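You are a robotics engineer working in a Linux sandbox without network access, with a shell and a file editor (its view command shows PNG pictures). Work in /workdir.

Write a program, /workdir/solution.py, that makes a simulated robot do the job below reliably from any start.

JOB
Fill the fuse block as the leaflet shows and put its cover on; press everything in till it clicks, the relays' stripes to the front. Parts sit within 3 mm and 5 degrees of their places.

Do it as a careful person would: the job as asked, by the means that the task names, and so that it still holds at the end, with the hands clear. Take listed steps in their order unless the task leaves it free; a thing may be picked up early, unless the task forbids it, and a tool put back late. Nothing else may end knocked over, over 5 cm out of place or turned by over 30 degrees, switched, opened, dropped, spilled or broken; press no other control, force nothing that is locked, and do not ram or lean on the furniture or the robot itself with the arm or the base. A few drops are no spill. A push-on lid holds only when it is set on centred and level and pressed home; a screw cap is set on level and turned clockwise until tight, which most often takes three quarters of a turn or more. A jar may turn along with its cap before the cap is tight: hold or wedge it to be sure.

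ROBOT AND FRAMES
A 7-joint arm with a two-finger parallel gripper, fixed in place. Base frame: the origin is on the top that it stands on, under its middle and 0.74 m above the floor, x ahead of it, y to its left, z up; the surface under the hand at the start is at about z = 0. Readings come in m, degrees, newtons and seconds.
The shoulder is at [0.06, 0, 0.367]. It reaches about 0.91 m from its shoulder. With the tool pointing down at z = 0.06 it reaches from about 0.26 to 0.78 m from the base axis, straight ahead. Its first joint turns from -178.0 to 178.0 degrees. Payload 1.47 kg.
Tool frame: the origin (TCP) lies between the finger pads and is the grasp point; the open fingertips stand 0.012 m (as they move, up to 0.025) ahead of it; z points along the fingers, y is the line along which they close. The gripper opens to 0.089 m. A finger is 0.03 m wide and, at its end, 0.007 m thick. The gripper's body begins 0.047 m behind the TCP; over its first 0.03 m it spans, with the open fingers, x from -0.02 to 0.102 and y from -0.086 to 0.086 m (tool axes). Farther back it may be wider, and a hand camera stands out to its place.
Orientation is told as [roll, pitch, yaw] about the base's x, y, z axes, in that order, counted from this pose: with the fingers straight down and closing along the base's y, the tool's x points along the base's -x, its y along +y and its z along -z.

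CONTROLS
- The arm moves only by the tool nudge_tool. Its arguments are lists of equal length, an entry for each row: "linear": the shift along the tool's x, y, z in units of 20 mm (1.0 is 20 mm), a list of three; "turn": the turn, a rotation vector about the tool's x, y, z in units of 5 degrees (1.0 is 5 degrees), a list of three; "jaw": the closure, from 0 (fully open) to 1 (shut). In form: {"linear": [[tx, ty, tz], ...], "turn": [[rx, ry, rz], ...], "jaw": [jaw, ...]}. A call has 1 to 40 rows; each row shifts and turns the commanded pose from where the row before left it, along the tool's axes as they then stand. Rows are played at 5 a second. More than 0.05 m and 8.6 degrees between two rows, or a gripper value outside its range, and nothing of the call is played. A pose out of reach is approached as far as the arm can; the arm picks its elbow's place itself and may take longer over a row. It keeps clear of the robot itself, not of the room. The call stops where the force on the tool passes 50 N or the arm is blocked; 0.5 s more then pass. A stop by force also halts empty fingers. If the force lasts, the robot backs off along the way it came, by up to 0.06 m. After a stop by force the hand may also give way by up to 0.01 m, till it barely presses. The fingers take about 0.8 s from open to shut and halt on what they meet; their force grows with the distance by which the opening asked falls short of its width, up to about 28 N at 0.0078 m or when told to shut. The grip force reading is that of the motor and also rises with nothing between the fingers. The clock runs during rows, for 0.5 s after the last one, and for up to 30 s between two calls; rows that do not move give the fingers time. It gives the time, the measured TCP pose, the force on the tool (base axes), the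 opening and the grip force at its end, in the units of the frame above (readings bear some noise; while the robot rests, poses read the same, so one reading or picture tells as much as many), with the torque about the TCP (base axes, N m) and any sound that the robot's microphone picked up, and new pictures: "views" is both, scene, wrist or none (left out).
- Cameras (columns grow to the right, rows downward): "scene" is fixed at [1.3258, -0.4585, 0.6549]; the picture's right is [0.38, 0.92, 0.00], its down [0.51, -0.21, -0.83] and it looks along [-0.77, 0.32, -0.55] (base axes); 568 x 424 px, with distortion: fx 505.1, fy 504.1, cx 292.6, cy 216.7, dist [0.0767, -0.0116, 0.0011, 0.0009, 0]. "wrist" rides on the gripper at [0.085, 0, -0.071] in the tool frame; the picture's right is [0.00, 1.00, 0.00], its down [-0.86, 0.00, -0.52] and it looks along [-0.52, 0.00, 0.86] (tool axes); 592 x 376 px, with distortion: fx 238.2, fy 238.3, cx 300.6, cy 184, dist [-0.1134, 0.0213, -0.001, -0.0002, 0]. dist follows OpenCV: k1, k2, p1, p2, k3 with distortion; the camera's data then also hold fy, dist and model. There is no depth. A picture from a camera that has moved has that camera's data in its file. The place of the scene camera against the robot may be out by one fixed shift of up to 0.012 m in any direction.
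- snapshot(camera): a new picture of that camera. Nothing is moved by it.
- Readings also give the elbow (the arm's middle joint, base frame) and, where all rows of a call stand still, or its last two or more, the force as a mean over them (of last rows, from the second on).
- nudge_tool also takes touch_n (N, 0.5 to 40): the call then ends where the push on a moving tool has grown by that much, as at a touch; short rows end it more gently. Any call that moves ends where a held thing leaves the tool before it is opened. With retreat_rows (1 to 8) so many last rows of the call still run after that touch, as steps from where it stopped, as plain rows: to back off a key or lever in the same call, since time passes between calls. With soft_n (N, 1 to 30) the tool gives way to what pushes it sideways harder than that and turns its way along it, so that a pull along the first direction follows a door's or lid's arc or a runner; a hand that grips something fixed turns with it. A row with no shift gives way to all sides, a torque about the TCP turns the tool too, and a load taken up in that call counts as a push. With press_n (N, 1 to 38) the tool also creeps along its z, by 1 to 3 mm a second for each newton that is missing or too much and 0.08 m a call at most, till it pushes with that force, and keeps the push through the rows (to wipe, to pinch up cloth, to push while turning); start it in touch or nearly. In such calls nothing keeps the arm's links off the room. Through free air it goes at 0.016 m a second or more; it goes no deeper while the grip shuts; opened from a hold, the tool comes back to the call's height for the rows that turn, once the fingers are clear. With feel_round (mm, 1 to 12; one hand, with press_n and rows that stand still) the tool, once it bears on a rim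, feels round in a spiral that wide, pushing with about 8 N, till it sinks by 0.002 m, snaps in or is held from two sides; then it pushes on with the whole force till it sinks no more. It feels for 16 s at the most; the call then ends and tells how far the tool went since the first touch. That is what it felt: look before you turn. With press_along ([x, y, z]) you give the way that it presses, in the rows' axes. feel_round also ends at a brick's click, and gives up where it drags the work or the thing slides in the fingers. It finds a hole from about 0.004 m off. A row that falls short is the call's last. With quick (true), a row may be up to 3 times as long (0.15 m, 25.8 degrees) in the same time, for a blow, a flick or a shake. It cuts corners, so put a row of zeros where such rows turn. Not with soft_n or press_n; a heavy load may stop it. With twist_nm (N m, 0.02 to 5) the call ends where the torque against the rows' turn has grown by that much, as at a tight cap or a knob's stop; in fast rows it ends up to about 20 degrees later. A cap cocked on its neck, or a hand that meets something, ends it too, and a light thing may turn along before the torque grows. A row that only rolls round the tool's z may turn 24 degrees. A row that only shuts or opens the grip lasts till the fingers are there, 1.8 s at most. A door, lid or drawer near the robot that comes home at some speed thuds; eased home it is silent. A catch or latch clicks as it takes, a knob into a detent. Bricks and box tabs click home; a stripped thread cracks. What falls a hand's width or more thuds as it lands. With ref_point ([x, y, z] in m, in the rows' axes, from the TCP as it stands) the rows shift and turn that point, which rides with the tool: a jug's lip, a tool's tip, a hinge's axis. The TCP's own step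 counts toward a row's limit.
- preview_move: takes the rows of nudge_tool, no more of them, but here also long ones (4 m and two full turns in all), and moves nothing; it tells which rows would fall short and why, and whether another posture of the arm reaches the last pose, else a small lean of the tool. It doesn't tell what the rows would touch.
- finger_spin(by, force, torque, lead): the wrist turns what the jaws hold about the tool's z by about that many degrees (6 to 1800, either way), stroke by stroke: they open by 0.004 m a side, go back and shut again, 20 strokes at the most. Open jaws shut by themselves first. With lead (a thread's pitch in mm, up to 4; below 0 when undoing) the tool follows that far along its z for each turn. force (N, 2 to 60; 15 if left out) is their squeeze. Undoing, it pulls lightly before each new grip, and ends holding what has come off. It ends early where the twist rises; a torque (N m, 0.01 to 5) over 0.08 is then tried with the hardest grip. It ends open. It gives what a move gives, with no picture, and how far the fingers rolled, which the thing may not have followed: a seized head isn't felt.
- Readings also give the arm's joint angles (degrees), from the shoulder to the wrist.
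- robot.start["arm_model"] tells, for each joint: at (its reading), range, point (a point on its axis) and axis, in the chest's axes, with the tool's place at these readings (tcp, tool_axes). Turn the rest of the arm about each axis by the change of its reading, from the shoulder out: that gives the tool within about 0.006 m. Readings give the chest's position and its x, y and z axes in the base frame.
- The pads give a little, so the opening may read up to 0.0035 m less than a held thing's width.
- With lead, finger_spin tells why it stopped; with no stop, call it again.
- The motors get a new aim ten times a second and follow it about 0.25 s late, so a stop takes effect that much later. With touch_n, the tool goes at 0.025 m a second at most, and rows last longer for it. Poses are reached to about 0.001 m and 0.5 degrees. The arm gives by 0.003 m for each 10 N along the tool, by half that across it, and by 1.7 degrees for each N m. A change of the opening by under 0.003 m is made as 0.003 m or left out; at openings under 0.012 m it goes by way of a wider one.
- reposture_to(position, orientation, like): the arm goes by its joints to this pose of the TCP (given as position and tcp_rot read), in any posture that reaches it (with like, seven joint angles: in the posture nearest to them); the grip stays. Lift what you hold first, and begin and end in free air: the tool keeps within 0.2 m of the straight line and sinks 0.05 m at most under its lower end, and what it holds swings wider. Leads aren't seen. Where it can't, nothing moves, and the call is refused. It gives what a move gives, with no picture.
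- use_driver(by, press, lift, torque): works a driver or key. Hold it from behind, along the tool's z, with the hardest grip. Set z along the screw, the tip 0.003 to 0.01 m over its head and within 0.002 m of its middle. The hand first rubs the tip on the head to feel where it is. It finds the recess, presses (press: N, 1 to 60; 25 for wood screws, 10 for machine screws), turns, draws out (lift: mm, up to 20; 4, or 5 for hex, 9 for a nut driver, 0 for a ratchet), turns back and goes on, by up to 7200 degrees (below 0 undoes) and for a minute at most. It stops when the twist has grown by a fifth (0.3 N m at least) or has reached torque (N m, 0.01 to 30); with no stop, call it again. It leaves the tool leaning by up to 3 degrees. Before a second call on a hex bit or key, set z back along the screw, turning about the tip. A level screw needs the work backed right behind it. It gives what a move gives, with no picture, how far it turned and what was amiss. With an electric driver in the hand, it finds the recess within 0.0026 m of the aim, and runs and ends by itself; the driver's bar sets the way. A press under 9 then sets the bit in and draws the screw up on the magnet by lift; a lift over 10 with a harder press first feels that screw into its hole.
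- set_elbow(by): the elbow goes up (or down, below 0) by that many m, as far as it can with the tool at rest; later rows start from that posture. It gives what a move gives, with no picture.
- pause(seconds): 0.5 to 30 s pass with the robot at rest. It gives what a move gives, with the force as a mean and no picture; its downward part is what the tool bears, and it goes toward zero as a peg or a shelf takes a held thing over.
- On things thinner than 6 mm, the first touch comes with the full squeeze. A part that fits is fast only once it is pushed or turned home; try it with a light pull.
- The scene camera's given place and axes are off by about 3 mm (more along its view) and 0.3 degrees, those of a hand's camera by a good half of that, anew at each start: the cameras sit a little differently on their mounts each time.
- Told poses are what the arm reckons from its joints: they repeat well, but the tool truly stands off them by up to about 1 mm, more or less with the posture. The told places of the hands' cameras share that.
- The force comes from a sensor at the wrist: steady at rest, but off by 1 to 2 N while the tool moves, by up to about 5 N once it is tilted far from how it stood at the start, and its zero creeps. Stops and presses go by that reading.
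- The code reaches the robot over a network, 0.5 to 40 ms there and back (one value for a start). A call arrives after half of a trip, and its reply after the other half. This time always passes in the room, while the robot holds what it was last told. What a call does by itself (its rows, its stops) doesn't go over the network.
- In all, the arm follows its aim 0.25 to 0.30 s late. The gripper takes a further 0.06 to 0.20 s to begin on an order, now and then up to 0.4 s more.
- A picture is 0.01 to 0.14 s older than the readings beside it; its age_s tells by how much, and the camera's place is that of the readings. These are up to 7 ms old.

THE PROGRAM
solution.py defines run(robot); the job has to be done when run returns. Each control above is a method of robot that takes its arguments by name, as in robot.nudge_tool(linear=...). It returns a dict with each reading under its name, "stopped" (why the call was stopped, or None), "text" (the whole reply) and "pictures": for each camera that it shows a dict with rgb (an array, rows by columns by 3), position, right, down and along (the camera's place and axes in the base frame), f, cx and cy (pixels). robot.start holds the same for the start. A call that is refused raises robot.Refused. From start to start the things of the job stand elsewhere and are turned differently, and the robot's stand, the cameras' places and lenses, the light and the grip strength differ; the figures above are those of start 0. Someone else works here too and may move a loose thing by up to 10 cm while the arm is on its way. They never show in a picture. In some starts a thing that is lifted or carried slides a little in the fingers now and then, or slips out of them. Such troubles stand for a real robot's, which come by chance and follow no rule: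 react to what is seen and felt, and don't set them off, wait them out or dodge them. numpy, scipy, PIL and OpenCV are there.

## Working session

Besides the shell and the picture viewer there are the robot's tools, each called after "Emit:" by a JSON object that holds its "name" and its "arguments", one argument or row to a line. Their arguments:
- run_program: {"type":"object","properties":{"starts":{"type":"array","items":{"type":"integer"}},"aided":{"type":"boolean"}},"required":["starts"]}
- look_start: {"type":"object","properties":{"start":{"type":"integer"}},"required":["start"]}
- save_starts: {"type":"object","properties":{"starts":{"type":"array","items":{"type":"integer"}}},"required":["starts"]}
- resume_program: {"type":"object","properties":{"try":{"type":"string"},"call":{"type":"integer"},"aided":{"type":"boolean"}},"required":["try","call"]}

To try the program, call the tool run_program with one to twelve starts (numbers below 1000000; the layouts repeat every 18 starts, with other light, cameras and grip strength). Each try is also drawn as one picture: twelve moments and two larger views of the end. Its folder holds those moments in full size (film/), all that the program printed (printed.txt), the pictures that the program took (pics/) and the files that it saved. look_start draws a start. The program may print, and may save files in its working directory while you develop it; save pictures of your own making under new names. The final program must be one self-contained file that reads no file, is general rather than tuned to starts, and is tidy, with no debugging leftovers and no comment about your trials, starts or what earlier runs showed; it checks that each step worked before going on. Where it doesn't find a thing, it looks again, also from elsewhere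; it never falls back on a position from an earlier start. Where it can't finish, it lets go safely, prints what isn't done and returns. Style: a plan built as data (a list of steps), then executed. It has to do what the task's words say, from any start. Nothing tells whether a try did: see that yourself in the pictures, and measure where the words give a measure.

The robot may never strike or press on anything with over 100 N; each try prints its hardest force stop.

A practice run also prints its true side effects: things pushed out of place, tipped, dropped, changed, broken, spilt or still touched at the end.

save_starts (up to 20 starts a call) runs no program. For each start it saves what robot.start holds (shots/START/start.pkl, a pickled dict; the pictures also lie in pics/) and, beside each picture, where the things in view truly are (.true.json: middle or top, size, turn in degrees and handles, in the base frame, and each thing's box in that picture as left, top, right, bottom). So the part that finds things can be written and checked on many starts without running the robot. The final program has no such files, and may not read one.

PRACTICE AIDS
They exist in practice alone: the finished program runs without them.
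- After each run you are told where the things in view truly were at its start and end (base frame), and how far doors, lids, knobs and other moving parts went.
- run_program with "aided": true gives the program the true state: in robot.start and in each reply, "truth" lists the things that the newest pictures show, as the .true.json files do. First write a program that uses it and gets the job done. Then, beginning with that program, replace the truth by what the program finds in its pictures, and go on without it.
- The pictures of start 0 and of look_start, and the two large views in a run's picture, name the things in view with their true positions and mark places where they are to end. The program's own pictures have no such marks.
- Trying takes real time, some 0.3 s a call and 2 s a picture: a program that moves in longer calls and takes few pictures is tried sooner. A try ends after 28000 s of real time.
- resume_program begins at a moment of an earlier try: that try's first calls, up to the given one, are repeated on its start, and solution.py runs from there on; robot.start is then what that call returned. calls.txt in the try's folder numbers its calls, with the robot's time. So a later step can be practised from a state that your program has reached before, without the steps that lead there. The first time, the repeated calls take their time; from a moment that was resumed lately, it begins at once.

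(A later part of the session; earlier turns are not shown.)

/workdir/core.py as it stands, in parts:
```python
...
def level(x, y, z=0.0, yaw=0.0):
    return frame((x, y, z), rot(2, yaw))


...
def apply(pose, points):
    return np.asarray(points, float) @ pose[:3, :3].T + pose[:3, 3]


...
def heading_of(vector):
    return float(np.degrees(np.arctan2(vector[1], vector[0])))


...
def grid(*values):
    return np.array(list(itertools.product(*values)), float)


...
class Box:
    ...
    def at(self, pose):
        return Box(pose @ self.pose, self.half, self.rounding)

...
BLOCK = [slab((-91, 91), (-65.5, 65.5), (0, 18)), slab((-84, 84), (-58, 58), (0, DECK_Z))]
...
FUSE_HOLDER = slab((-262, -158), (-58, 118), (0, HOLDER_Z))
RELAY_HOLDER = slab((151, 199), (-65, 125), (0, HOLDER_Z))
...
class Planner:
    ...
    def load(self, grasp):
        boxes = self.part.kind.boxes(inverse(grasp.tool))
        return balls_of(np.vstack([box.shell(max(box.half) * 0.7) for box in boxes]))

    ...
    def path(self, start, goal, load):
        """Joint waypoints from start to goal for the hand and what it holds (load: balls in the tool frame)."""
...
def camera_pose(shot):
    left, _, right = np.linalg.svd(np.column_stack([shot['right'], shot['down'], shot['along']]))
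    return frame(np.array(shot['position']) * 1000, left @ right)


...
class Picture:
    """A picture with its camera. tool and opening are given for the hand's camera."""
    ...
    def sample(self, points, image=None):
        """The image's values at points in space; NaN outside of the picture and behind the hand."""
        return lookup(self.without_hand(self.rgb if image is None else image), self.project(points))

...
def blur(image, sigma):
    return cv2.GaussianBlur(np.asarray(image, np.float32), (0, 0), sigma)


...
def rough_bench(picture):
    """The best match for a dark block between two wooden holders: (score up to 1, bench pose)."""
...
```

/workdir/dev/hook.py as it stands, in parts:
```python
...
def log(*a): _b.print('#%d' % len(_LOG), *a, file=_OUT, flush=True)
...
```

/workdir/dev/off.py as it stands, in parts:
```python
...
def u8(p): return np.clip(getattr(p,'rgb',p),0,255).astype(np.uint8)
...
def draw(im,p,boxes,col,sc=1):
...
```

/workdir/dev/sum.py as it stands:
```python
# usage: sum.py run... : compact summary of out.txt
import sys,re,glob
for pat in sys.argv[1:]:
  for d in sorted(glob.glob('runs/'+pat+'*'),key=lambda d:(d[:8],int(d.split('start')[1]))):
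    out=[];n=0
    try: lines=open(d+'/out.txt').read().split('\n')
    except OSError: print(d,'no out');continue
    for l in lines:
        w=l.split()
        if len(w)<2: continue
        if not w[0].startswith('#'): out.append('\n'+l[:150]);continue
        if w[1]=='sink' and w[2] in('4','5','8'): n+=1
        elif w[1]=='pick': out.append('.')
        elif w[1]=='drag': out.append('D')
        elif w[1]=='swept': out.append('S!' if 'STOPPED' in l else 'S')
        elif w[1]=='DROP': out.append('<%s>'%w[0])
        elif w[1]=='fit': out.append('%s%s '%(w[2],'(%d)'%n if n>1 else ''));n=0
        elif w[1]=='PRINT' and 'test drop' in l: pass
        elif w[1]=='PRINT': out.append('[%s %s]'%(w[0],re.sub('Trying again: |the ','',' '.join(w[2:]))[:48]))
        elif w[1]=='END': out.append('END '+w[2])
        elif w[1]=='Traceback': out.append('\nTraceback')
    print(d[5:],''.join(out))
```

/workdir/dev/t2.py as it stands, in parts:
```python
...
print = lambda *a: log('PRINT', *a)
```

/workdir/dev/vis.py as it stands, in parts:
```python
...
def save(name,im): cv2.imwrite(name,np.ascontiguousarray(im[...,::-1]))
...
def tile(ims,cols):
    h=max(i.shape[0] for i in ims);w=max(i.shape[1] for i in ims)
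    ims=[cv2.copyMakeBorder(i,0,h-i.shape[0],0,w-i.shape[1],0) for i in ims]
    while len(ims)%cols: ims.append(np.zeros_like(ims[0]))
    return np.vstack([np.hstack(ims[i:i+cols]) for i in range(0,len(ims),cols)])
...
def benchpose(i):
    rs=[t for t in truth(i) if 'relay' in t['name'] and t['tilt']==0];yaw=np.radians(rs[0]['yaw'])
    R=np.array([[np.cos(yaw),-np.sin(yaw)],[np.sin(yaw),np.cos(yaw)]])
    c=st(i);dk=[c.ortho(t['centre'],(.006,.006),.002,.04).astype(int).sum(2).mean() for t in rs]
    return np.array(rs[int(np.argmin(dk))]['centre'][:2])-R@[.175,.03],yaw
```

Emit:
{"name": "run_program", "arguments": {
  "starts": [52,53,54,55,56,57,58,59,60,61,62,63]
}}

```text
start 52: the program ran to its end; ended at 971 s after 593 calls; force stops 2, the hardest at 50 N; side effects: none; picture: runs/023_start52/film.png
truly, at the start (base frame, m): blade fuse middle [0.562, 0.038, 0.004], turned 3.0 degrees; blade fuse middle [0.417, -0.083, 0.004], turned -129.0 degrees; blade fuse middle [0.491, -0.328, 0.004], turned 118.0 degrees; blade fuse middle [0.215, -0.203, 0.004], turned 86.0 degrees; blade fuse middle [0.541, -0.236, 0.004], turned 163.0 degrees; blade fuse middle [0.403, 0.04, 0.004], turned 16.0 degrees; blade fuse middle [0.417, -0.258, 0.004], turned 42.0 degrees; blade fuse middle [0.432, -0.172, 0.004], turned 139.0 degrees; plug-in relay middle [0.725, -0.132, 0.025], turned 0.0 degrees; plug-in relay middle [0.725, -0.008, 0.025], turned 0.0 degrees; plug-in relay middle [0.725, -0.07, 0.025], turned 0.0 degrees; fuse cover middle [0.894, -0.028, 0.03], turned -69.0 degrees; leaflet middle [0.548, 0.2, 0.133], turned 0.0 degrees
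truly, at the end (base frame, m): blade fuse middle [0.61, -0.142, 0.032], turned -180.0 degrees; blade fuse middle [0.53, -0.106, 0.032], turned 180.0 degrees; blade fuse middle [0.53, -0.142, 0.032], turned 180.0 degrees; blade fuse middle [0.57, -0.142, 0.033], turned 180.0 degrees; blade fuse middle [0.49, -0.142, 0.033], turned -180.0 degrees; blade fuse middle [0.57, -0.106, 0.032], turned 180.0 degrees; blade fuse middle [0.61, -0.106, 0.032], turned -180.0 degrees; blade fuse middle [0.49, -0.106, 0.033], turned -180.0 degrees; plug-in relay middle [0.496, -0.064, 0.035], turned 0.0 degrees; plug-in relay middle [0.55, -0.064, 0.035], turned 0.0 degrees; plug-in relay middle [0.604, -0.064, 0.035], turned 0.0 degrees; fuse cover middle [0.55, -0.1, 0.05], turned 0.0 degrees; leaflet middle [0.548, 0.2, 0.133], turned 0.0 degrees

start 53: the program ran to its end; ended at 50 s after 31 calls; force stops 0; side effects: none; picture: runs/023_start53/film.png
truly, at the start (base frame, m): blade fuse middle [0.05, 0.439, 0.004], turned 109.0 degrees; blade fuse middle [0.393, 0.447, 0.004], turned -72.0 degrees; blade fuse middle [0.322, 0.382, 0.004], turned -134.0 degrees; blade fuse middle [0.245, 0.63, 0.004], turned -35.0 degrees; blade fuse middle [0.254, 0.544, 0.004], turned -104.0 degrees; blade fuse middle [0.371, 0.306, 0.004], turned -160.0 degrees; blade fuse middle [0.165, 0.589, 0.004], turned 172.0 degrees; blade fuse middle [0.42, 0.529, 0.004], turned 172.0 degrees; plug-in relay middle [0.218, 0.075, 0.025], turned -90.0 degrees; plug-in relay middle [0.342, 0.075, 0.025], turned -90.0 degrees; plug-in relay middle [0.28, 0.075, 0.025], turned -90.0 degrees; fuse cover middle [0.34, -0.136, 0.03], turned -172.0 degrees; leaflet middle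 [0.526, 0.269, 0.133], turned -90.0 degrees
truly, at the end (base frame, m): blade fuse middle [0.05, 0.439, 0.004], turned 109.0 degrees; blade fuse middle [0.393, 0.447, 0.004], turned -72.0 degrees; blade fuse middle [0.322, 0.382, 0.004], turned -134.0 degrees; blade fuse middle [0.245, 0.63, 0.004], turned -35.0 degrees; blade fuse middle [0.254, 0.544, 0.004], turned -104.0 degrees; blade fuse middle [0.371, 0.306, 0.004], turned -160.0 degrees; blade fuse middle [0.165, 0.589, 0.004], turned 172.0 degrees; blade fuse middle [0.42, 0.529, 0.004], turned 172.0 degrees; plug-in relay middle [0.218, 0.075, 0.025], turned -90.0 degrees; plug-in relay middle [0.342, 0.075, 0.025], turned -90.0 degrees; plug-in relay middle [0.28, 0.075, 0.025], turned -90.0 degrees; fuse cover middle [0.34, -0.136, 0.03], turned -172.0 degrees; leaflet middle [0.526, 0.269, 0.133], turned -90.0 degrees; insulating tape middle [0.54, -0.3, 0.01], turned -105.0 degrees

start 54: the program ran to its end; ended at 1126 s after 716 calls; force stops 1, the hardest at 50 N; side effects: none; picture: runs/023_start54/film.png
truly, at the start (base frame, m): blade fuse middle [0.264, -0.256, 0.004], turned 10.0 degrees; blade fuse middle [0.383, -0.093, 0.008], turned -26.0 degrees; blade fuse middle [0.158, 0.03, 0.004], turned -9.0 degrees; blade fuse middle [0.476, -0.016, 0.004], turned -106.0 degrees; blade fuse middle [0.541, 0.043, 0.004], turned -14.0 degrees; blade fuse middle [0.436, -0.243, 0.004], turned 43.0 degrees; blade fuse middle [0.57, -0.228, 0.004], turned 41.0 degrees; blade fuse middle [0.428, 0.037, 0.004], turned -49.0 degrees; plug-in relay middle [0.753, -0.11, 0.014], turned 122.0 degrees; plug-in relay middle [0.675, -0.008, 0.025], turned 0.0 degrees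; plug-in relay middle [0.675, -0.07, 0.025], turned 0.0 degrees; fuse cover middle [0.875, -0.013, 0.03], turned 83.0 degrees; leaflet middle [0.485, 0.196, 0.133], turned 4.0 degrees
truly, at the end (base frame, m): blade fuse middle [0.56, -0.142, 0.032], turned -180.0 degrees; blade fuse middle [0.48, -0.106, 0.033], turned 180.0 degrees; blade fuse middle [0.48, -0.142, 0.032], turned -180.0 degrees; blade fuse middle [0.56, -0.106, 0.032], turned 180.0 degrees; blade fuse middle [0.44, -0.142, 0.032], turned 180.0 degrees; blade fuse middle [0.52, -0.106, 0.032], turned -180.0 degrees; blade fuse middle [0.52, -0.142, 0.032], turned -180.0 degrees; blade fuse middle [0.44, -0.106, 0.033], turned 180.0 degrees; plug-in relay middle [0.446, -0.064, 0.035], turned 0.0 degrees; plug-in relay middle [0.5, -0.064, 0.035], turned 0.0 degrees; plug-in relay middle [0.554, -0.064, 0.035], turned 0.0 degrees; fuse cover middle [0.5, -0.1, 0.05], turned 180.0 degrees

start 55: the program ran to its end; ended at 1009 s after 592 calls; force stops 1, the hardest at 50 N; side effects: none; picture: runs/023_start55/film.png
truly, at the start (base frame, m): blade fuse middle [0.442, 0.31, 0.004], turned -86.0 degrees; blade fuse middle [0.378, -0.049, 0.004], turned 89.0 degrees; blade fuse middle [0.338, 0.203, 0.004], turned 107.0 degrees; blade fuse middle [0.58, 0.078, 0.004], turned -17.0 degrees; blade fuse middle [0.684, 0.071, 0.004], turned 176.0 degrees; blade fuse middle [0.34, 0.114, 0.004], turned -47.0 degrees; blade fuse middle [0.583, 0.354, 0.004], turned -121.0 degrees; blade fuse middle [0.519, 0.31, 0.004], turned 145.0 degrees; plug-in relay middle [0.213, 0.122, 0.014], turned 37.0 degrees; plug-in relay middle [0.366, -0.118, 0.025], turned -135.0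 degrees; plug-in relay middle [0.322, -0.074, 0.025], turned -135.0 degrees; fuse cover middle [0.161, -0.169, 0.03], turned 110.0 degrees; leaflet middle [0.542, -0.217, 0.133], turned -143.0 degrees
truly, at the end (base frame, m): blade fuse middle [0.463, 0.118, 0.033], turned 45.0 degrees; blade fuse middle [0.434, 0.089, 0.032], turned 45.0 degrees; blade fuse middle [0.409, 0.115, 0.033], turned 45.0 degrees; blade fuse middle [0.378, 0.033, 0.033], turned 45.0 degrees; blade fuse middle [0.437, 0.143, 0.033], turned 45.0 degrees; blade fuse middle [0.406, 0.061, 0.032], turned 45.0 degrees; blade fuse middle [0.381, 0.087, 0.033], turned -135.0 degrees; blade fuse middle [0.352, 0.058, 0.033], turned -135.0 degrees; plug-in relay middle [0.488, 0.084, 0.035], turned -135.0 degrees; plug-in relay middle [0.45, 0.045, 0.035], turned -135.0 degrees; plug-in relay middle [0.411, 0.007, 0.036], turned -135.0 degrees; fuse cover middle [0.424, 0.071, 0.05], turned 45.0 degrees; leaflet middle [0.542, -0.217, 0.133], turned -143.0 degrees

start 56: the program ran to its end; ended at 1216 s after 736 calls; force stops 2, the hardest at 50 N; side effects: none; picture: runs/023_start56/film.png
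truly, at the start (base frame, m): blade fuse middle [0.544, 0.053, 0.004], turned 112.0 degrees; blade fuse middle [0.454, 0.048, 0.004], turned -107.0 degrees; blade fuse middle [0.493, -0.275, 0.004], turned -124.0 degrees; blade fuse middle [0.377, 0.108, 0.004], turned 66.0 degrees; blade fuse middle [0.257, 0.12, 0.004], turned 7.0 degrees; blade fuse middle [0.544, -0.182, 0.004], turned 179.0 degrees; blade fuse middle [0.642, -0.175, 0.004], turned -117.0 degrees; blade fuse middle [0.664, -0.067, 0.006], turned 0.0 degrees; plug-in relay middle [0.599, -0.257, 0.014], turned 60.0 degrees; plug-in relay middle [0.656, 0.029, 0.014], turned 176.0 degrees; plug-in relay middle [0.725, -0.02, 0.025], turned 0.0 degrees; fuse cover middle [0.906, -0.06, 0.03], turned 146.0 degrees; leaflet middle [0.535, 0.257, 0.133], turned -1.0 degrees
truly, at the end (base frame, m): blade fuse middle [0.49, -0.056, 0.032], turned 180.0 degrees; blade fuse middle [0.53, -0.056, 0.032], turned 180.0 degrees; blade fuse middle [0.53, -0.092, 0.032], turned 180.0 degrees; blade fuse middle [0.57, -0.092, 0.033], turned 180.0 degrees; blade fuse middle [0.49, -0.092, 0.032], turned 180.0 degrees; blade fuse middle [0.57, -0.056, 0.033], turned 180.0 degrees; blade fuse middle [0.61, -0.056, 0.032], turned 180.0 degrees; blade fuse middle [0.61, -0.092, 0.032], turned 180.0 degrees; plug-in relay middle [0.496, -0.014, 0.035], turned 0.0 degrees; plug-in relay middle [0.55, -0.014, 0.035], turned 0.0 degrees; plug-in relay middle [0.604, -0.014, 0.035], turned 0.0 degrees; fuse cover middle [0.55, -0.05, 0.05], turned 0.0 degrees; leaflet middle [0.535, 0.257, 0.133], turned -1.0 degrees

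start 57: the program ran to its end; ended at 1018 s after 622 calls; force stops 0; side effects: none; picture: runs/023_start57/film.png
truly, at the start (base frame, m): blade fuse middle [0.328, 0.096, 0.004], turned -105.0 degrees; blade fuse middle [0.166, -0.006, 0.004], turned -147.0 degrees; blade fuse middle [0.258, 0.14, 0.004], turned 12.0 degrees; blade fuse middle [0.297, -0.156, 0.004], turned -112.0 degrees; blade fuse middle [0.562, -0.178, 0.004], turned -90.0 degrees; blade fuse middle [0.423, 0.058, 0.004], turned -113.0 degrees; blade fuse middle [0.438, -0.179, 0.004], turned 7.0 degrees; blade fuse middle [0.522, 0.072, 0.004], turned -154.0 degrees; plug-in relay middle [0.675, -0.082, 0.025], turned 0.0 degrees; plug-in relay middle [0.589, 0.06, 0.014], turned -165.0 degrees; plug-in relay middle [0.675, -0.02, 0.025], turned 0.0 degrees; fuse cover middle [0.847, -0.048, 0.03], turned 108.0 degrees; leaflet middle [0.523, 0.245, 0.133], turned -4.0 degrees
truly, at the end (base frame, m): blade fuse middle [0.44, -0.056, 0.032], turned 180.0 degrees; blade fuse middle [0.48, -0.056, 0.033], turned 180.0 degrees; blade fuse middle [0.48, -0.092, 0.032], turned 180.0 degrees; blade fuse middle [0.52, -0.092, 0.032], turned -180.0 degrees; blade fuse middle [0.44, -0.092, 0.033], turned 180.0 degrees; blade fuse middle [0.52, -0.056, 0.032], turned 180.0 degrees; blade fuse middle [0.56, -0.056, 0.032], turned 180.0 degrees; blade fuse middle [0.56, -0.092, 0.032], turned 180.0 degrees; plug-in relay middle [0.446, -0.014, 0.035], turned 0.0 degrees; plug-in relay middle [0.5, -0.014, 0.035], turned 0.0 degrees; plug-in relay middle [0.554, -0.014, 0.035], turned 0.0 degrees; fuse cover middle [0.5, -0.05, 0.05], turned 180.0 degrees; leaflet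 middle [0.523, 0.245, 0.133], turned -4.0 degrees

start 58: the program ran to its end; ended at 966 s after 593 calls; force stops 0; side effects: none; picture: runs/023_start58/film.png
truly, at the start (base frame, m): blade fuse middle [0.392, -0.425, 0.004], turned 19.0 degrees; blade fuse middle [0.23, -0.591, 0.004], turned -46.0 degrees; blade fuse middle [0.256, -0.314, 0.004], turned 10.0 degrees; blade fuse middle [0.13, -0.492, 0.004], turned -69.0 degrees; blade fuse middle [0.041, -0.407, 0.004], turned 121.0 degrees; blade fuse middle [-0.086, -0.296, 0.004], turned 65.0 degrees; blade fuse middle [0.008, -0.238, 0.004], turned -87.0 degrees; blade fuse middle [0.257, -0.136, 0.004], turned 127.0 degrees; plug-in relay middle [0.225, -0.693, 0.014], turned -77.0 degrees; plug-in relay middle [0.436, -0.518, 0.025], turned -45.0 degrees; plug-in relay middle [0.393, -0.562, 0.025], turned -45.0 degrees; fuse cover middle [0.466, -0.686, 0.03], turned -117.0 degrees; leaflet middle [0.494, -0.273, 0.133], turned -45.0 degrees
truly, at the end (base frame, m): blade fuse middle [0.201, -0.422, 0.033], turned 135.0 degrees; blade fuse middle [0.23, -0.45, 0.033], turned 135.0 degrees; blade fuse middle [0.258, -0.478, 0.033], turned 135.0 degrees; blade fuse middle [0.286, -0.506, 0.033], turned 135.0 degrees; blade fuse middle [0.176, -0.447, 0.033], turned 135.0 degrees; blade fuse middle [0.204, -0.475, 0.033], turned 135.0 degrees; blade fuse middle [0.232, -0.503, 0.032], turned 135.0 degrees; blade fuse middle [0.261, -0.532, 0.032], turned 135.0 degrees; plug-in relay middle [0.235, -0.396, 0.035], turned -45.0 degrees; plug-in relay middle [0.273, -0.434, 0.035], turned -45.0 degrees; plug-in relay middle [0.311, -0.472, 0.035], turned -45.0 degrees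; fuse cover middle [0.248, -0.46, 0.05], turned -45.0 degrees; leaflet middle [0.494, -0.273, 0.133], turned -45.0 degrees

start 59: the program ran to its end; ended at 1019 s after 626 calls; force stops 3, the hardest at 50 N; side effects: none; picture: runs/023_start59/film.png
truly, at the start (base frame, m): blade fuse middle [0.231, -0.191, 0.004], turned -103.0 degrees; blade fuse middle [0.4, -0.239, 0.004], turned 16.0 degrees; blade fuse middle [0.381, -0.118, 0.008], turned -172.0 degrees; blade fuse middle [0.46, 0.014, 0.004], turned 158.0 degrees; blade fuse middle [0.189, 0.114, 0.004], turned 119.0 degrees; blade fuse middle [0.517, 0.032, 0.004], turned 76.0 degrees; blade fuse middle [0.396, 0.009, 0.004], turned 81.0 degrees; blade fuse middle [0.599, 0.013, 0.004], turned 3.0 degrees; plug-in relay middle [0.594, -0.195, 0.014], turned 37.0 degrees; plug-in relay middle [0.675, -0.008, 0.025], turned 0.0 degrees; plug-in relay middle [0.675, -0.07, 0.025], turned 0.0 degrees; fuse cover middle [0.829, -0.12, 0.03], turned 158.0 degrees; leaflet middle [0.493, 0.194, 0.133], turned -6.0 degrees
truly, at the end (base frame, m): blade fuse middle [0.56, -0.142, 0.032], turned -180.0 degrees; blade fuse middle [0.48, -0.106, 0.033], turned -180.0 degrees; blade fuse middle [0.48, -0.142, 0.033], turned 180.0 degrees; blade fuse middle [0.56, -0.106, 0.033], turned 180.0 degrees; blade fuse middle [0.44, -0.142, 0.033], turned 180.0 degrees; blade fuse middle [0.52, -0.106, 0.032], turned 180.0 degrees; blade fuse middle [0.52, -0.142, 0.033], turned 180.0 degrees; blade fuse middle [0.44, -0.106, 0.033], turned 180.0 degrees; plug-in relay middle [0.446, -0.064, 0.035], turned 0.0 degrees; plug-in relay middle [0.5, -0.064, 0.035], turned 0.0 degrees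; plug-in relay middle [0.554, -0.064, 0.035], turned 0.0 degrees; fuse cover middle [0.5, -0.1, 0.05], turned 180.0 degrees; leaflet middle [0.493, 0.194, 0.133], turned -6.0 degrees

start 60: the program ran to its end; ended at 1089 s after 632 calls; force stops 0; side effects: none; picture: runs/023_start60/film.png
truly, at the start (base frame, m): blade fuse middle [0.542, -0.139, 0.004], turned 149.0 degrees; blade fuse middle [0.718, -0.23, 0.004], turned -11.0 degrees; blade fuse middle [0.386, -0.403, 0.004], turned -101.0 degrees; blade fuse middle [0.656, -0.359, 0.004], turned 43.0 degrees; blade fuse middle [0.476, -0.177, 0.004], turned -113.0 degrees; blade fuse middle [0.46, -0.282, 0.006], turned 156.0 degrees; blade fuse middle [0.328, -0.389, 0.004], turned 87.0 degrees; blade fuse middle [0.476, -0.343, 0.004], turned 67.0 degrees; plug-in relay middle [0.192, -0.101, 0.014], turned -90.0 degrees; plug-in relay middle [0.207, -0.389, 0.014], turned 70.0 degrees; plug-in relay middle [0.175, -0.28, 0.025], turned 180.0 degrees; fuse cover middle [-0.012, -0.261, 0.03], turned 47.0 degrees; leaflet middle [0.318, -0.546, 0.133], turned 178.0 degrees
truly, at the end (base frame, m): blade fuse middle [0.29, -0.208, 0.032], turned 180.0 degrees; blade fuse middle [0.37, -0.244, 0.033], turned 0.0 degrees; blade fuse middle [0.37, -0.208, 0.033], turned 0.0 degrees; blade fuse middle [0.33, -0.208, 0.034], turned 180.0 degrees; blade fuse middle [0.41, -0.208, 0.033], turned 0.0 degrees; blade fuse middle [0.33, -0.244, 0.032], turned 0.0 degrees; blade fuse middle [0.29, -0.244, 0.032], turned 0.0 degrees; blade fuse middle [0.41, -0.244, 0.033], turned 0.0 degrees; plug-in relay middle [0.404, -0.286, 0.036], turned 180.0 degrees; plug-in relay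 middle [0.35, -0.286, 0.035], turned -180.0 degrees; plug-in relay middle [0.296, -0.286, 0.036], turned -180.0 degrees; fuse cover middle [0.35, -0.25, 0.05], turned -180.0 degrees

start 61: the program ran to its end; ended at 847 s after 531 calls; force stops 0; side effects: none; picture: runs/023_start61/film.png
truly, at the start (base frame, m): blade fuse middle [0.499, 0.017, 0.004], turned -114.0 degrees; blade fuse middle [0.325, -0.127, 0.004], turned 89.0 degrees; blade fuse middle [0.336, -0.34, 0.004], turned 71.0 degrees; blade fuse middle [0.461, -0.221, 0.004], turned -179.0 degrees; blade fuse middle [0.239, -0.296, 0.004], turned -27.0 degrees; blade fuse middle [0.536, -0.243, 0.004], turned -77.0 degrees; blade fuse middle [0.36, -0.244, 0.004], turned 85.0 degrees; blade fuse middle [0.155, -0.141, 0.004], turned -16.0 degrees; plug-in relay middle [0.625, -0.132, 0.025], turned 0.0 degrees; plug-in relay middle [0.625, -0.008, 0.025], turned 0.0 degrees; plug-in relay middle [0.625, -0.07, 0.025], turned 0.0 degrees; fuse cover middle [0.788, -0.232, 0.03], turned 103.0 degrees
truly, at the end (base frame, m): blade fuse middle [0.39, -0.106, 0.033], turned 180.0 degrees; blade fuse middle [0.43, -0.106, 0.032], turned 0.0 degrees; blade fuse middle [0.429, -0.142, 0.033], turned 180.0 degrees; blade fuse middle [0.51, -0.106, 0.032], turned 180.0 degrees; blade fuse middle [0.39, -0.142, 0.032], turned 180.0 degrees; blade fuse middle [0.47, -0.106, 0.032], turned 180.0 degrees; blade fuse middle [0.47, -0.142, 0.033], turned -180.0 degrees; blade fuse middle [0.51, -0.142, 0.033], turned -180.0 degrees; plug-in relay middle [0.396, -0.064, 0.035], turned 0.0 degrees; plug-in relay middle [0.45, -0.064, 0.035], turned 0.0 degrees; plug-in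 relay middle [0.504, -0.064, 0.035], turned 0.0 degrees; fuse cover middle [0.45, -0.1, 0.05], turned -180.0 degrees; leaflet middle [0.412, 0.186, 0.133], turned 4.0 degrees

start 62: the program ran to its end; ended at 1058 s after 651 calls; force stops 1, the hardest at 50 N; side effects: none; picture: runs/023_start62/film.png
truly, at the start (base frame, m): blade fuse middle [0.505, -0.316, 0.004], turned 84.0 degrees; blade fuse middle [0.573, -0.286, 0.004], turned -14.0 degrees; blade fuse middle [0.316, -0.307, 0.004], turned 28.0 degrees; blade fuse middle [0.271, 0.038, 0.004], turned 157.0 degrees; blade fuse middle [0.159, -0.125, 0.004], turned 143.0 degrees; blade fuse middle [0.443, -0.324, 0.004], turned -14.0 degrees; blade fuse middle [0.52, -0.038, 0.004], turned 87.0 degrees; blade fuse middle [0.434, -0.257, 0.004], turned -160.0 degrees; plug-in relay middle [0.675, -0.182, 0.025], turned 0.0 degrees; plug-in relay middle [0.675, -0.058, 0.025], turned 0.0 degrees; plug-in relay middle [0.675, -0.12, 0.025], turned 0.0 degrees; fuse cover middle [0.833, -0.312, 0.03], turned -1.0 degrees
truly, at the end (base frame, m): blade fuse middle [0.56, -0.192, 0.032], turned -180.0 degrees; blade fuse middle [0.48, -0.156, 0.033], turned 180.0 degrees; blade fuse middle [0.48, -0.192, 0.032], turned 180.0 degrees; blade fuse middle [0.52, -0.192, 0.033], turned 180.0 degrees; blade fuse middle [0.44, -0.192, 0.033], turned 180.0 degrees; blade fuse middle [0.52, -0.156, 0.033], turned 180.0 degrees; blade fuse middle [0.56, -0.156, 0.033], turned 180.0 degrees; blade fuse middle [0.44, -0.156, 0.032], turned 180.0 degrees; plug-in relay middle [0.446, -0.114, 0.036], turned 0.0 degrees; plug-in relay middle [0.5, -0.114, 0.035], turned 0.0 degrees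; plug-in relay middle [0.554, -0.114, 0.035], turned 0.0 degrees; fuse cover middle [0.5, -0.15, 0.05], turned 180.0 degrees

start 63: the program ran to its end; ended at 928 s after 554 calls; force stops 1, the hardest at 50 N; side effects: none; picture: runs/023_start63/film.png
truly, at the start (base frame, m): blade fuse middle [0.555, 0.19, 0.004], turned -30.0 degrees; blade fuse middle [0.314, 0.057, 0.004], turned 152.0 degrees; blade fuse middle [0.176, -0.151, 0.004], turned 33.0 degrees; blade fuse middle [0.326, -0.111, 0.004], turned 11.0 degrees; blade fuse middle [0.367, 0.178, 0.004], turned -22.0 degrees; blade fuse middle [0.382, -0.09, 0.004], turned 56.0 degrees; blade fuse middle [0.273, 0.195, 0.004], turned -59.0 degrees; blade fuse middle [0.473, -0.08, 0.004], turned 76.0 degrees; plug-in relay middle [0.551, -0.088, 0.014], turned 174.0 degrees; plug-in relay middle [0.625, 0.142, 0.025], turned 0.0 degrees; plug-in relay middle [0.625, 0.08, 0.025], turned 0.0 degrees; fuse cover middle [0.82, 0.139, 0.03], turned 32.0 degrees; leaflet middle [0.486, 0.345, 0.133], turned 0.0 degrees
truly, at the end (base frame, m): blade fuse middle [0.51, 0.008, 0.033], turned 180.0 degrees; blade fuse middle [0.43, 0.044, 0.033], turned 180.0 degrees; blade fuse middle [0.43, 0.008, 0.032], turned -180.0 degrees; blade fuse middle [0.51, 0.044, 0.033], turned 180.0 degrees; blade fuse middle [0.39, 0.008, 0.033], turned 180.0 degrees; blade fuse middle [0.47, 0.044, 0.032], turned 180.0 degrees; blade fuse middle [0.47, 0.008, 0.032], turned 180.0 degrees; blade fuse middle [0.39, 0.044, 0.032], turned -180.0 degrees; plug-in relay middle [0.396, 0.086, 0.035], turned 0.0 degrees; plug-in relay middle [0.45, 0.086, 0.035], turned 0.0 degrees; plug-in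 relay middle [0.504, 0.086, 0.035], turned 0.0 degrees; fuse cover middle [0.45, 0.05, 0.05], turned -180.0 degrees; leaflet middle [0.486, 0.345, 0.133], turned 0.0 degrees
```

```bash
cd /workdir && python3 dev/sum.py 023; cat runs/023_start53/out.txt | cut -c1-250; cat dev/h1.py; cat dev/calls.py
```

```text
023_start52 .R1 .R2 .R3 ..F1 D[#200 blue fuse is no longer where it was.]D.F2 ..F3 .F4 ..F5 .F6 .F7 ..F8(2) D.block END 970.7
023_start53 [#28 Stopped: block was not found. Not done: find blo]END 49.6
023_start54 ...R1 .R2 .R3 .F1(3) ..F2 .F3(2) ..F4(4) ..F5(2) D..F6 ..F7(5) .F8 .block END 1125.7
023_start55 ...R1 .R2 .R3 .F1 D..F2 ..F3 ..F4 .F5 .F6 .F7 ..F8 D.block END 1009.0
023_start56 ..R1 ...R2 .R3 .F1 ..F2(4) ..F3(12) ..F4(2) .F5 .F6 ..F7 [#613 green fuse was not gripped.]..F8(2) DD.block END 1215.8
023_start57 .R1 ...R2 .R3 [#169 green fuse is no longer where it was.]..F1 D..F2 .F3(3) .F4 .F5 .F6 ..F7 ..F8 [#580 clear cover is no longer where it was.].block END 1017.8
023_start58 ..R1 .R2 .R3 ..F1 ..F2(2) ..F3 .F4 .F5 .F6 .F7(7) ..F8 .block END 965.5
023_start59 ..R1 .R2 .R3 ..F1 .F2 ..F3 ..F4 [#364 arm found no way.]..F5 ..F6 ..F7 ..F8 .block END 1019.1
023_start60 ...R1 ...R2 .R3 ..F1 ..F2 [#300 hand met something on its way down.]D..F3 .F4 ..F5 .F6 ..F7 .F8 .block END 1088.8
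023_start61 .R1 .R2 .R3 ..F1 ..F2 .F3 ..F4 .F5 .F6(3) .F7 D.F8 .block END 846.9
023_start62 .R1 [#60 purple relay slipped out of fingers.]..R2 .R3 ..F1 .F2 .F3 [#291 orange fuse is no longer where it was.]..F4(3) D.F5 .F6(3) ..F7 ..F8(5) D.block(4) END 1058.4
023_start63 ..R1 .R2 .R3 .F1 ..F2 .F3 .F4 [#309 red fuse is no longer where it was.]..F5 .F6 ..F7 ..F8 .block END 927.6
#11 REFUSED reposture_to it found no way there; nothing moved
#13 REFUSED reposture_to it found no way there; nothing moved
#15 REFUSED reposture_to it found no way there; nothing moved
#16 REFUSED reposture_to it found no way there; nothing moved
#17 REFUSED reposture_to it found no way there; nothing moved
#28 PRINT Stopped: the block was not found. Not done: find the block, read the leaflet, look over the parts, fit the relay in R1, fit the relay in R2, fit the relay in R3, fit the fuse in F1, fit the fuse in F2, fit the fuse in F3, fit the fuse in F4
#31 END 49.6
# usage: h1.py run:n,n,n run:n ...  crops of pictures with the expected pose
from off import *
ims=[]
for a in sys.argv[1:]:
    r,ns=a.split(':');ns=list(map(int,ns.split(',')));D=load_run('runs/'+r,lambda e:e['n'] in ns)
    for p in D['pictures']:
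        im=cv2.resize(u8(255*(p.rgb/255)**0.75),None,fx=2,fy=2,interpolation=cv2.INTER_CUBIC)
        if p.expected is not None:
            kind=KIND_OF[p.colour];c=p.project(p.expected[:3,3]);h=110 if kind is not COVER else 230
            b=draw(im.copy(),p,kind.boxes(p.expected),(255,0,255),2)
            cs,_=cv2.findContours(cv2.resize(np.uint8(p.hand),None,fx=2,fy=2),cv2.RETR_LIST,cv2.CHAIN_APPROX_SIMPLE);cv2.drawContours(b,cs,-1,(0,255,255),1)
            cut=lambda b:cv2.resize(cv2.getRectSubPix(b,(2*h,2*h),tuple(c*2)),(200,200),interpolation=cv2.INTER_AREA)
            ims.append(label(np.hstack([cut(im),cut(b)]),'%s #%d %s'%(r,p.n,p.tag)))
        else: ims.append(label(cv2.resize(u8(p),(400,254),interpolation=cv2.INTER_AREA),'%s #%d %s'%(r,p.n,p.tag)))
vis.save('v/a.png',vis.tile(ims,3))
# usage: calls.py run a b : calls with pose in the bench frame
from off import *
D=pickle.load(open('runs/'+sys.argv[1]+'/log.pkl','rb'));B=inverse(D['bench'])
for i in range(int(sys.argv[2])-1,int(sys.argv[3])):
    n,k,r=D['log'][i]
    if r is None: print(i+1,n,'refused');continue
    if 'position' not in r: print(i+1,n);continue
    ax=B[:3,:3]@Rotation.from_euler('xyz',r['tcp_rot'],degrees=True).as_matrix()@FINGERS_DOWN
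    print(i+1,n[:5],k.get('touch_n',''),'t%.0f'%r['t'],apply(B,np.array(r['position'])*1e3),'hd%.1f ln%.1f rl%.1f'%(heading_of(np.cross(ax[:,1],Z)),np.degrees(np.arcsin(-ax[2,0])),np.degrees(ax[2,1])),'F',B[:3,:3]@r['ft_force'],'w%.1f'%(r['gripper_width']*1e3),str(r['stopped'] or '')[:int(sys.argv[4]) if len(sys.argv)>4 else 30],r.get('heard') or '')
```

View /workdir/runs/023_start53/film.png

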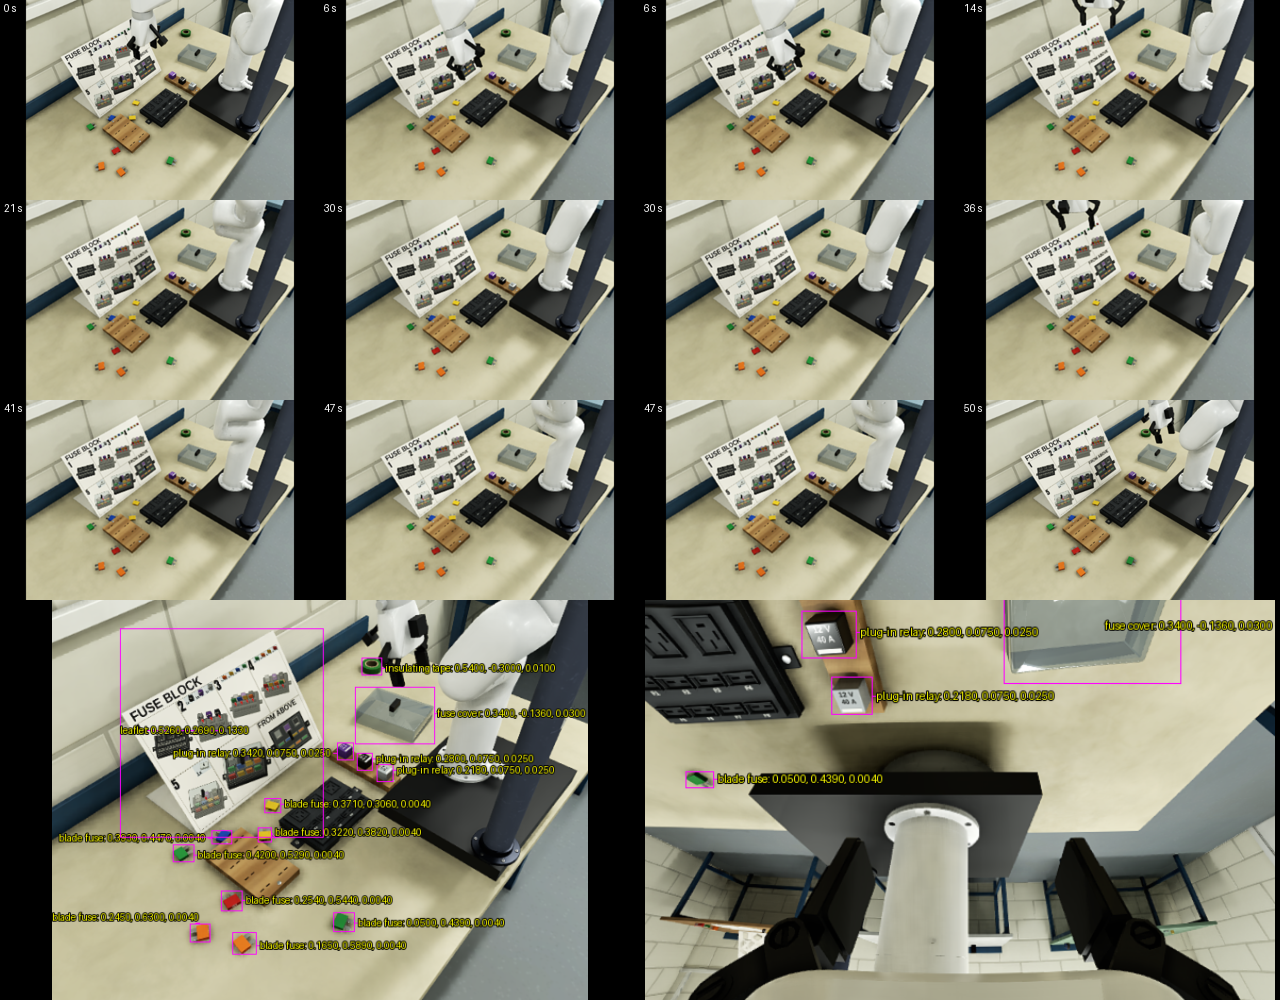

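```bash
cd /workdir && ls runs/023_start53 runs/023_start53/pics shots | head -60; cat dev/d7.py | head -40
```

```text
runs/023_start53:
calls.txt
film
film.png
log.pkl
out.txt
parts.pkl
pics
printed.txt
solution.py
states.pkl

runs/023_start53/pics:
000_scene.json
000_scene.png
000_wrist.json
000_wrist.png
003_wrist.json
003_wrist.png
004_wrist.json
004_wrist.png
007_wrist.json
007_wrist.png
010_wrist.json
010_wrist.png
023_wrist.json
023_wrist.png
027_wrist.json
027_wrist.png
034_wrist.json
034_wrist.png
038_wrist.json
038_wrist.png

shots:
0
1
10
11
12
13
14
15
16
17
2
3
4
5
6
7
8
9
from off import *
from multiprocessing import Pool
MID={FUSE:-6.35,RELAY:-5.5,COVER:-20.5}
def one(d):
    D=load_run(d);w=full_world(D);T=[t for t in all_truth(D) if 'leaflet' not in t['name'] and 'tape' not in t['name']]
    C=np.array([np.array(t['centre'])*1e3 for t in T]);t0=time.time()
    for p in D['pictures']:
        if p.tag!='close': observe(w,p)
    o=[];used=set()
    for q in w.parts:
        e=np.linalg.norm(C-apply(q.pose,(0,0,MID[q.kind])),axis=1);i=e.argmin()
        if e[i]<20: used.add(i)
        if e[i]>4 or q.sightings<2: o.append('%s n%d e%.0f %s'%(q.colour,q.sightings,e[i],rest_of(q.pose)[:2])+(str(apply(inverse(w.bench),q.place)) if e[i]>20 else ''))
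    o+=['MISSING %s %s'%(T[i]['name'],apply(inverse(w.bench),C[i])) for i in range(len(T)) if i not in used]
    o.append('\n    ')
    cl=[p for p in D['pictures'] if p.tag=='close']
    for i,t in enumerate(T):
        ps=[p for p in cl if np.linalg.norm(p.project(C[i])-(300,150))<45 and np.linalg.norm(p.eye-C[i])<270]
        if not ps: continue
        for p in ps: observe(w,p)
        q=min(w.parts,key=lambda q:np.linalg.norm(q.place-C[i]));sure=measure(w,ps[:2],q)
        e=apply(q.pose,(0,0,MID[q.kind]))-C[i]
        o.append('%s[%d] %s%s%s%s'%(q.colour,len(ps),e,' sure'*int(sure),(' LEAN%.0f'%np.degrees(np.arccos(q.pose[2,1])))*q.leaning,' (true lean)'*(q.kind is FUSE and t['foot_top_z'][1]>.0105)))
    return '%d %d parts %.0fs '%(D['start'],len(w.parts),time.time()-t0)+'; '.join(o)
if __name__=='__main__':
    with Pool(2) as pl: print('\n'.join(pl.map(one,DATA)))
```

Emit:
{"name": "save_starts", "arguments": {
  "starts": [53]
}}

```text
shots/53: start.pkl, pics/000_scene.true.json, pics/000_wrist.true.json
```

```bash
cd /workdir && cat > dev/r1.py <<'E'
from off import *
D=pickle.load(open('runs/023_start53/log.pkl','rb'))
S=pickle.load(open('shots/53/start.pkl','rb'));sc=S['pictures']['scene']
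P=[Picture(sc,camera_pose(sc))]
for e in D['pics']:
    sh=dict(e['shot']);sh['rgb']=cv2.imdecode(e['png'],1)[...,::-1];P.append(Picture(sh,e['tool']@D['mount'],e['tool'],e['opening']))
ims=[]
for p in P:
    s,b=rough_bench(p);print(round(s,2),b[:3,3],heading_of(b[:,0]),p.eye)
    hue, saturation, value = np.moveaxis(cv2.cvtColor(p.rgb, cv2.COLOR_RGB2HSV), -1, 0)
    dark = value < 0.45 * np.percentile(value, 75)
    wood = (hue > 14) & (hue < 40) & (saturation > 0.4) & ~dark
    m=np.dstack([wood*255,0*wood,dark*255]).astype(np.uint8)
    im=draw(u8(p).copy(),p,[x.at(b) for x in (BLOCK[0],FUSE_HOLDER,RELAY_HOLDER)],(255,0,255))
    ims.append(np.hstack([cv2.resize(x,(320,204),interpolation=cv2.INTER_AREA) for x in (im,m)]))
vis.save('v/a.png',vis.tile(ims,2))
E
python3 dev/r1.py
```

```text
0.69 [249.2 256.1   0. ] -87.99999999999999 [-242.9  831.2  870.9]
0.25 [251.6 250.8   0. ] -87.99999999999999 [227.3 295.6 340. ]
0.26 [251.3 250.8   0. ] -87.99999999999999 [227.2 295.4 340. ]
0.2 [258.  238.2   0. ] -87.99999999999999 [450.8   1.2 529.6]
0.23 [253.  250.2   0. ] -87.99999999999999 [290.7 344.7 529.5]
0.15 [265.6 236.5   0. ] -96.0 [ 290.4 -344.   529.7]
0.27 [241.3 254.    0. ] -87.99999999999999 [-77.7 443.8 530. ]
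0.13 [-28.4 -24.5   0. ] 80.0 [ -78.  -443.4  529.6]
0.16 [245.4 228.4   0. ] -91.99999999999999 [358.2 -45.6 268.1]
```

View /workdir/v/a.png

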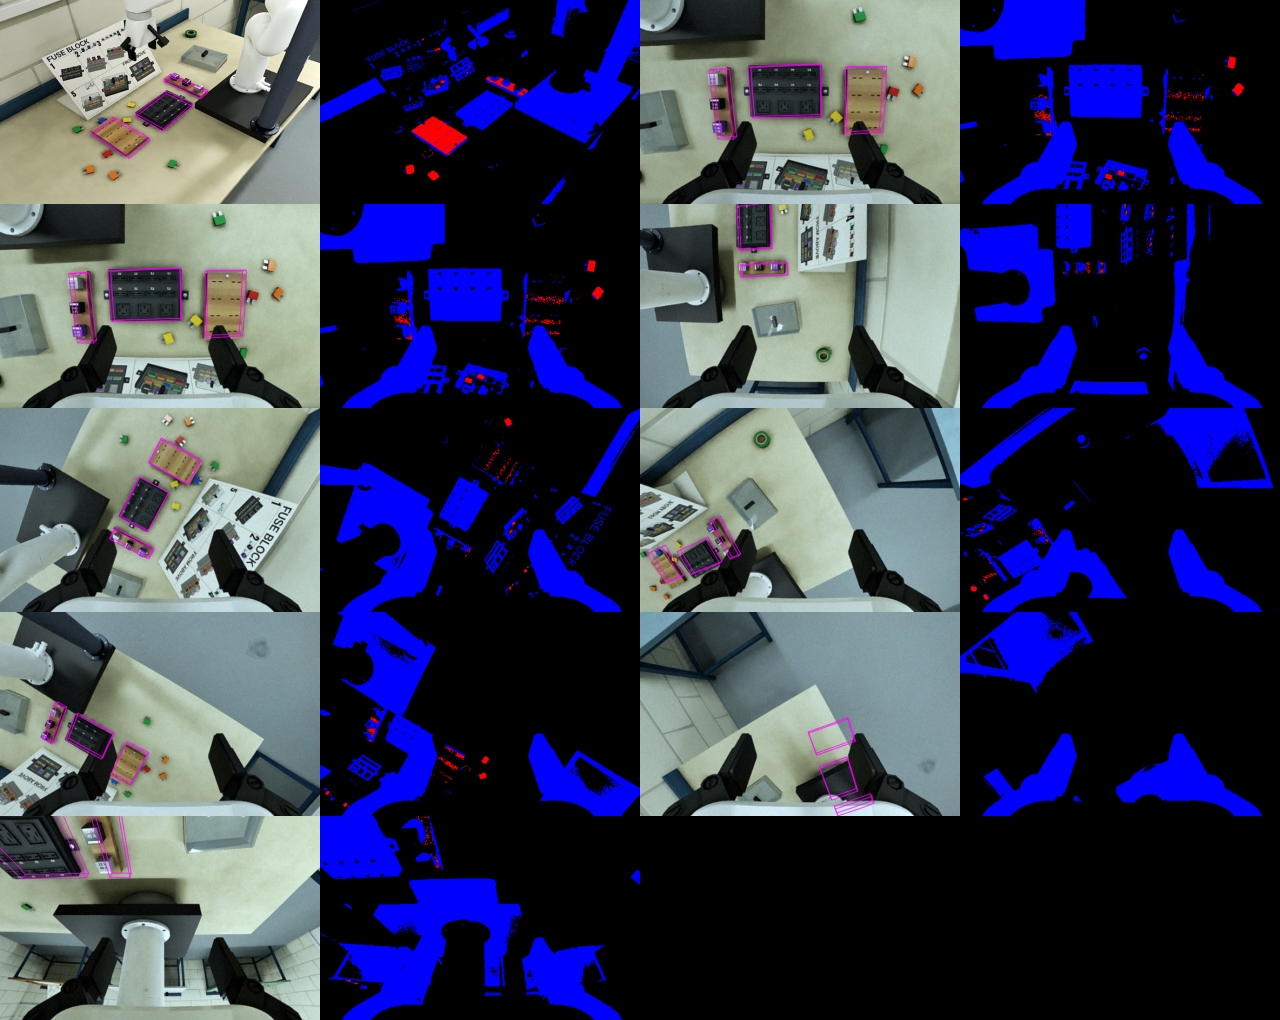

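```bash
cd /workdir && cat > dev/r2.py <<'E'
from off import *
import os
rows=[]
for d in sorted(glob.glob('runs/02[13]_*')+glob.glob('runs/01[2-8]_*')):
    if not os.path.exists(d+'/log.pkl') or not os.path.exists(d+'/pics/000_scene.json'): continue
    D=pickle.load(open(d+'/log.pkl','rb'))
    if 'bench' not in D or not D['pics']: continue
    st=int(d.split('start')[1]);c,y=vis.benchpose(st%18);B=level(c[0]*1e3,c[1]*1e3,0,np.degrees(y))
    sc=json.load(open(d+'/pics/000_scene.json'));sc['rgb']=cv2.imread(d+'/pics/000_scene.png')[...,::-1]
    e=D['pics'][1];sh=dict(e['shot']);sh['rgb']=cv2.imdecode(e['png'],1)[...,::-1]
    o=[]
    for p in (Picture(sc,camera_pose(sc)),Picture(sh,e['tool']@D['mount'],e['tool'],e['opening'])):
        rgb=blur(p.rgb,1)+10;value=p.rgb.max(2);dark=value<0.45*np.percentile(value,75)
        f=np.log(rgb[...,0]/rgb[...,1]);f-=np.median(f[~dark])
        w=p.sample(apply(B,grid(range(-255,-165,5),range(-50,110,5),(18,))),f);t=p.sample(apply(B,grid(range(-350,350,10),range(-250,100,10),(0,))),np.where(dark,np.nan,f))
        o+=[*np.nanpercentile(w,(15,50)),*np.nanpercentile(t,(50,80))]
    rows.append((st,o))
A=np.array([o for _,o in rows]);np.set_printoptions(precision=3)
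print(len(A));print(np.nanmin(A,0));print(np.nanmedian(A,0));print(np.nanmax(A,0));print([(s,np.round(o,3)) for s,o in rows if s==53])
E
python3 dev/r2.py 2>&1 | tail
```

```text
74
[ 0.142  0.183  0.003  0.008  0.108  0.143 -0.013  0.013]
[ 0.198  0.233  0.015  0.032  0.149  0.187 -0.     0.122]
[0.261 0.286 0.046 0.07  0.2   0.238 0.012 0.22 ]
[(53, array([0.192, 0.227, 0.013, 0.025, 0.161, 0.187, 0.003, 0.015]))]
```

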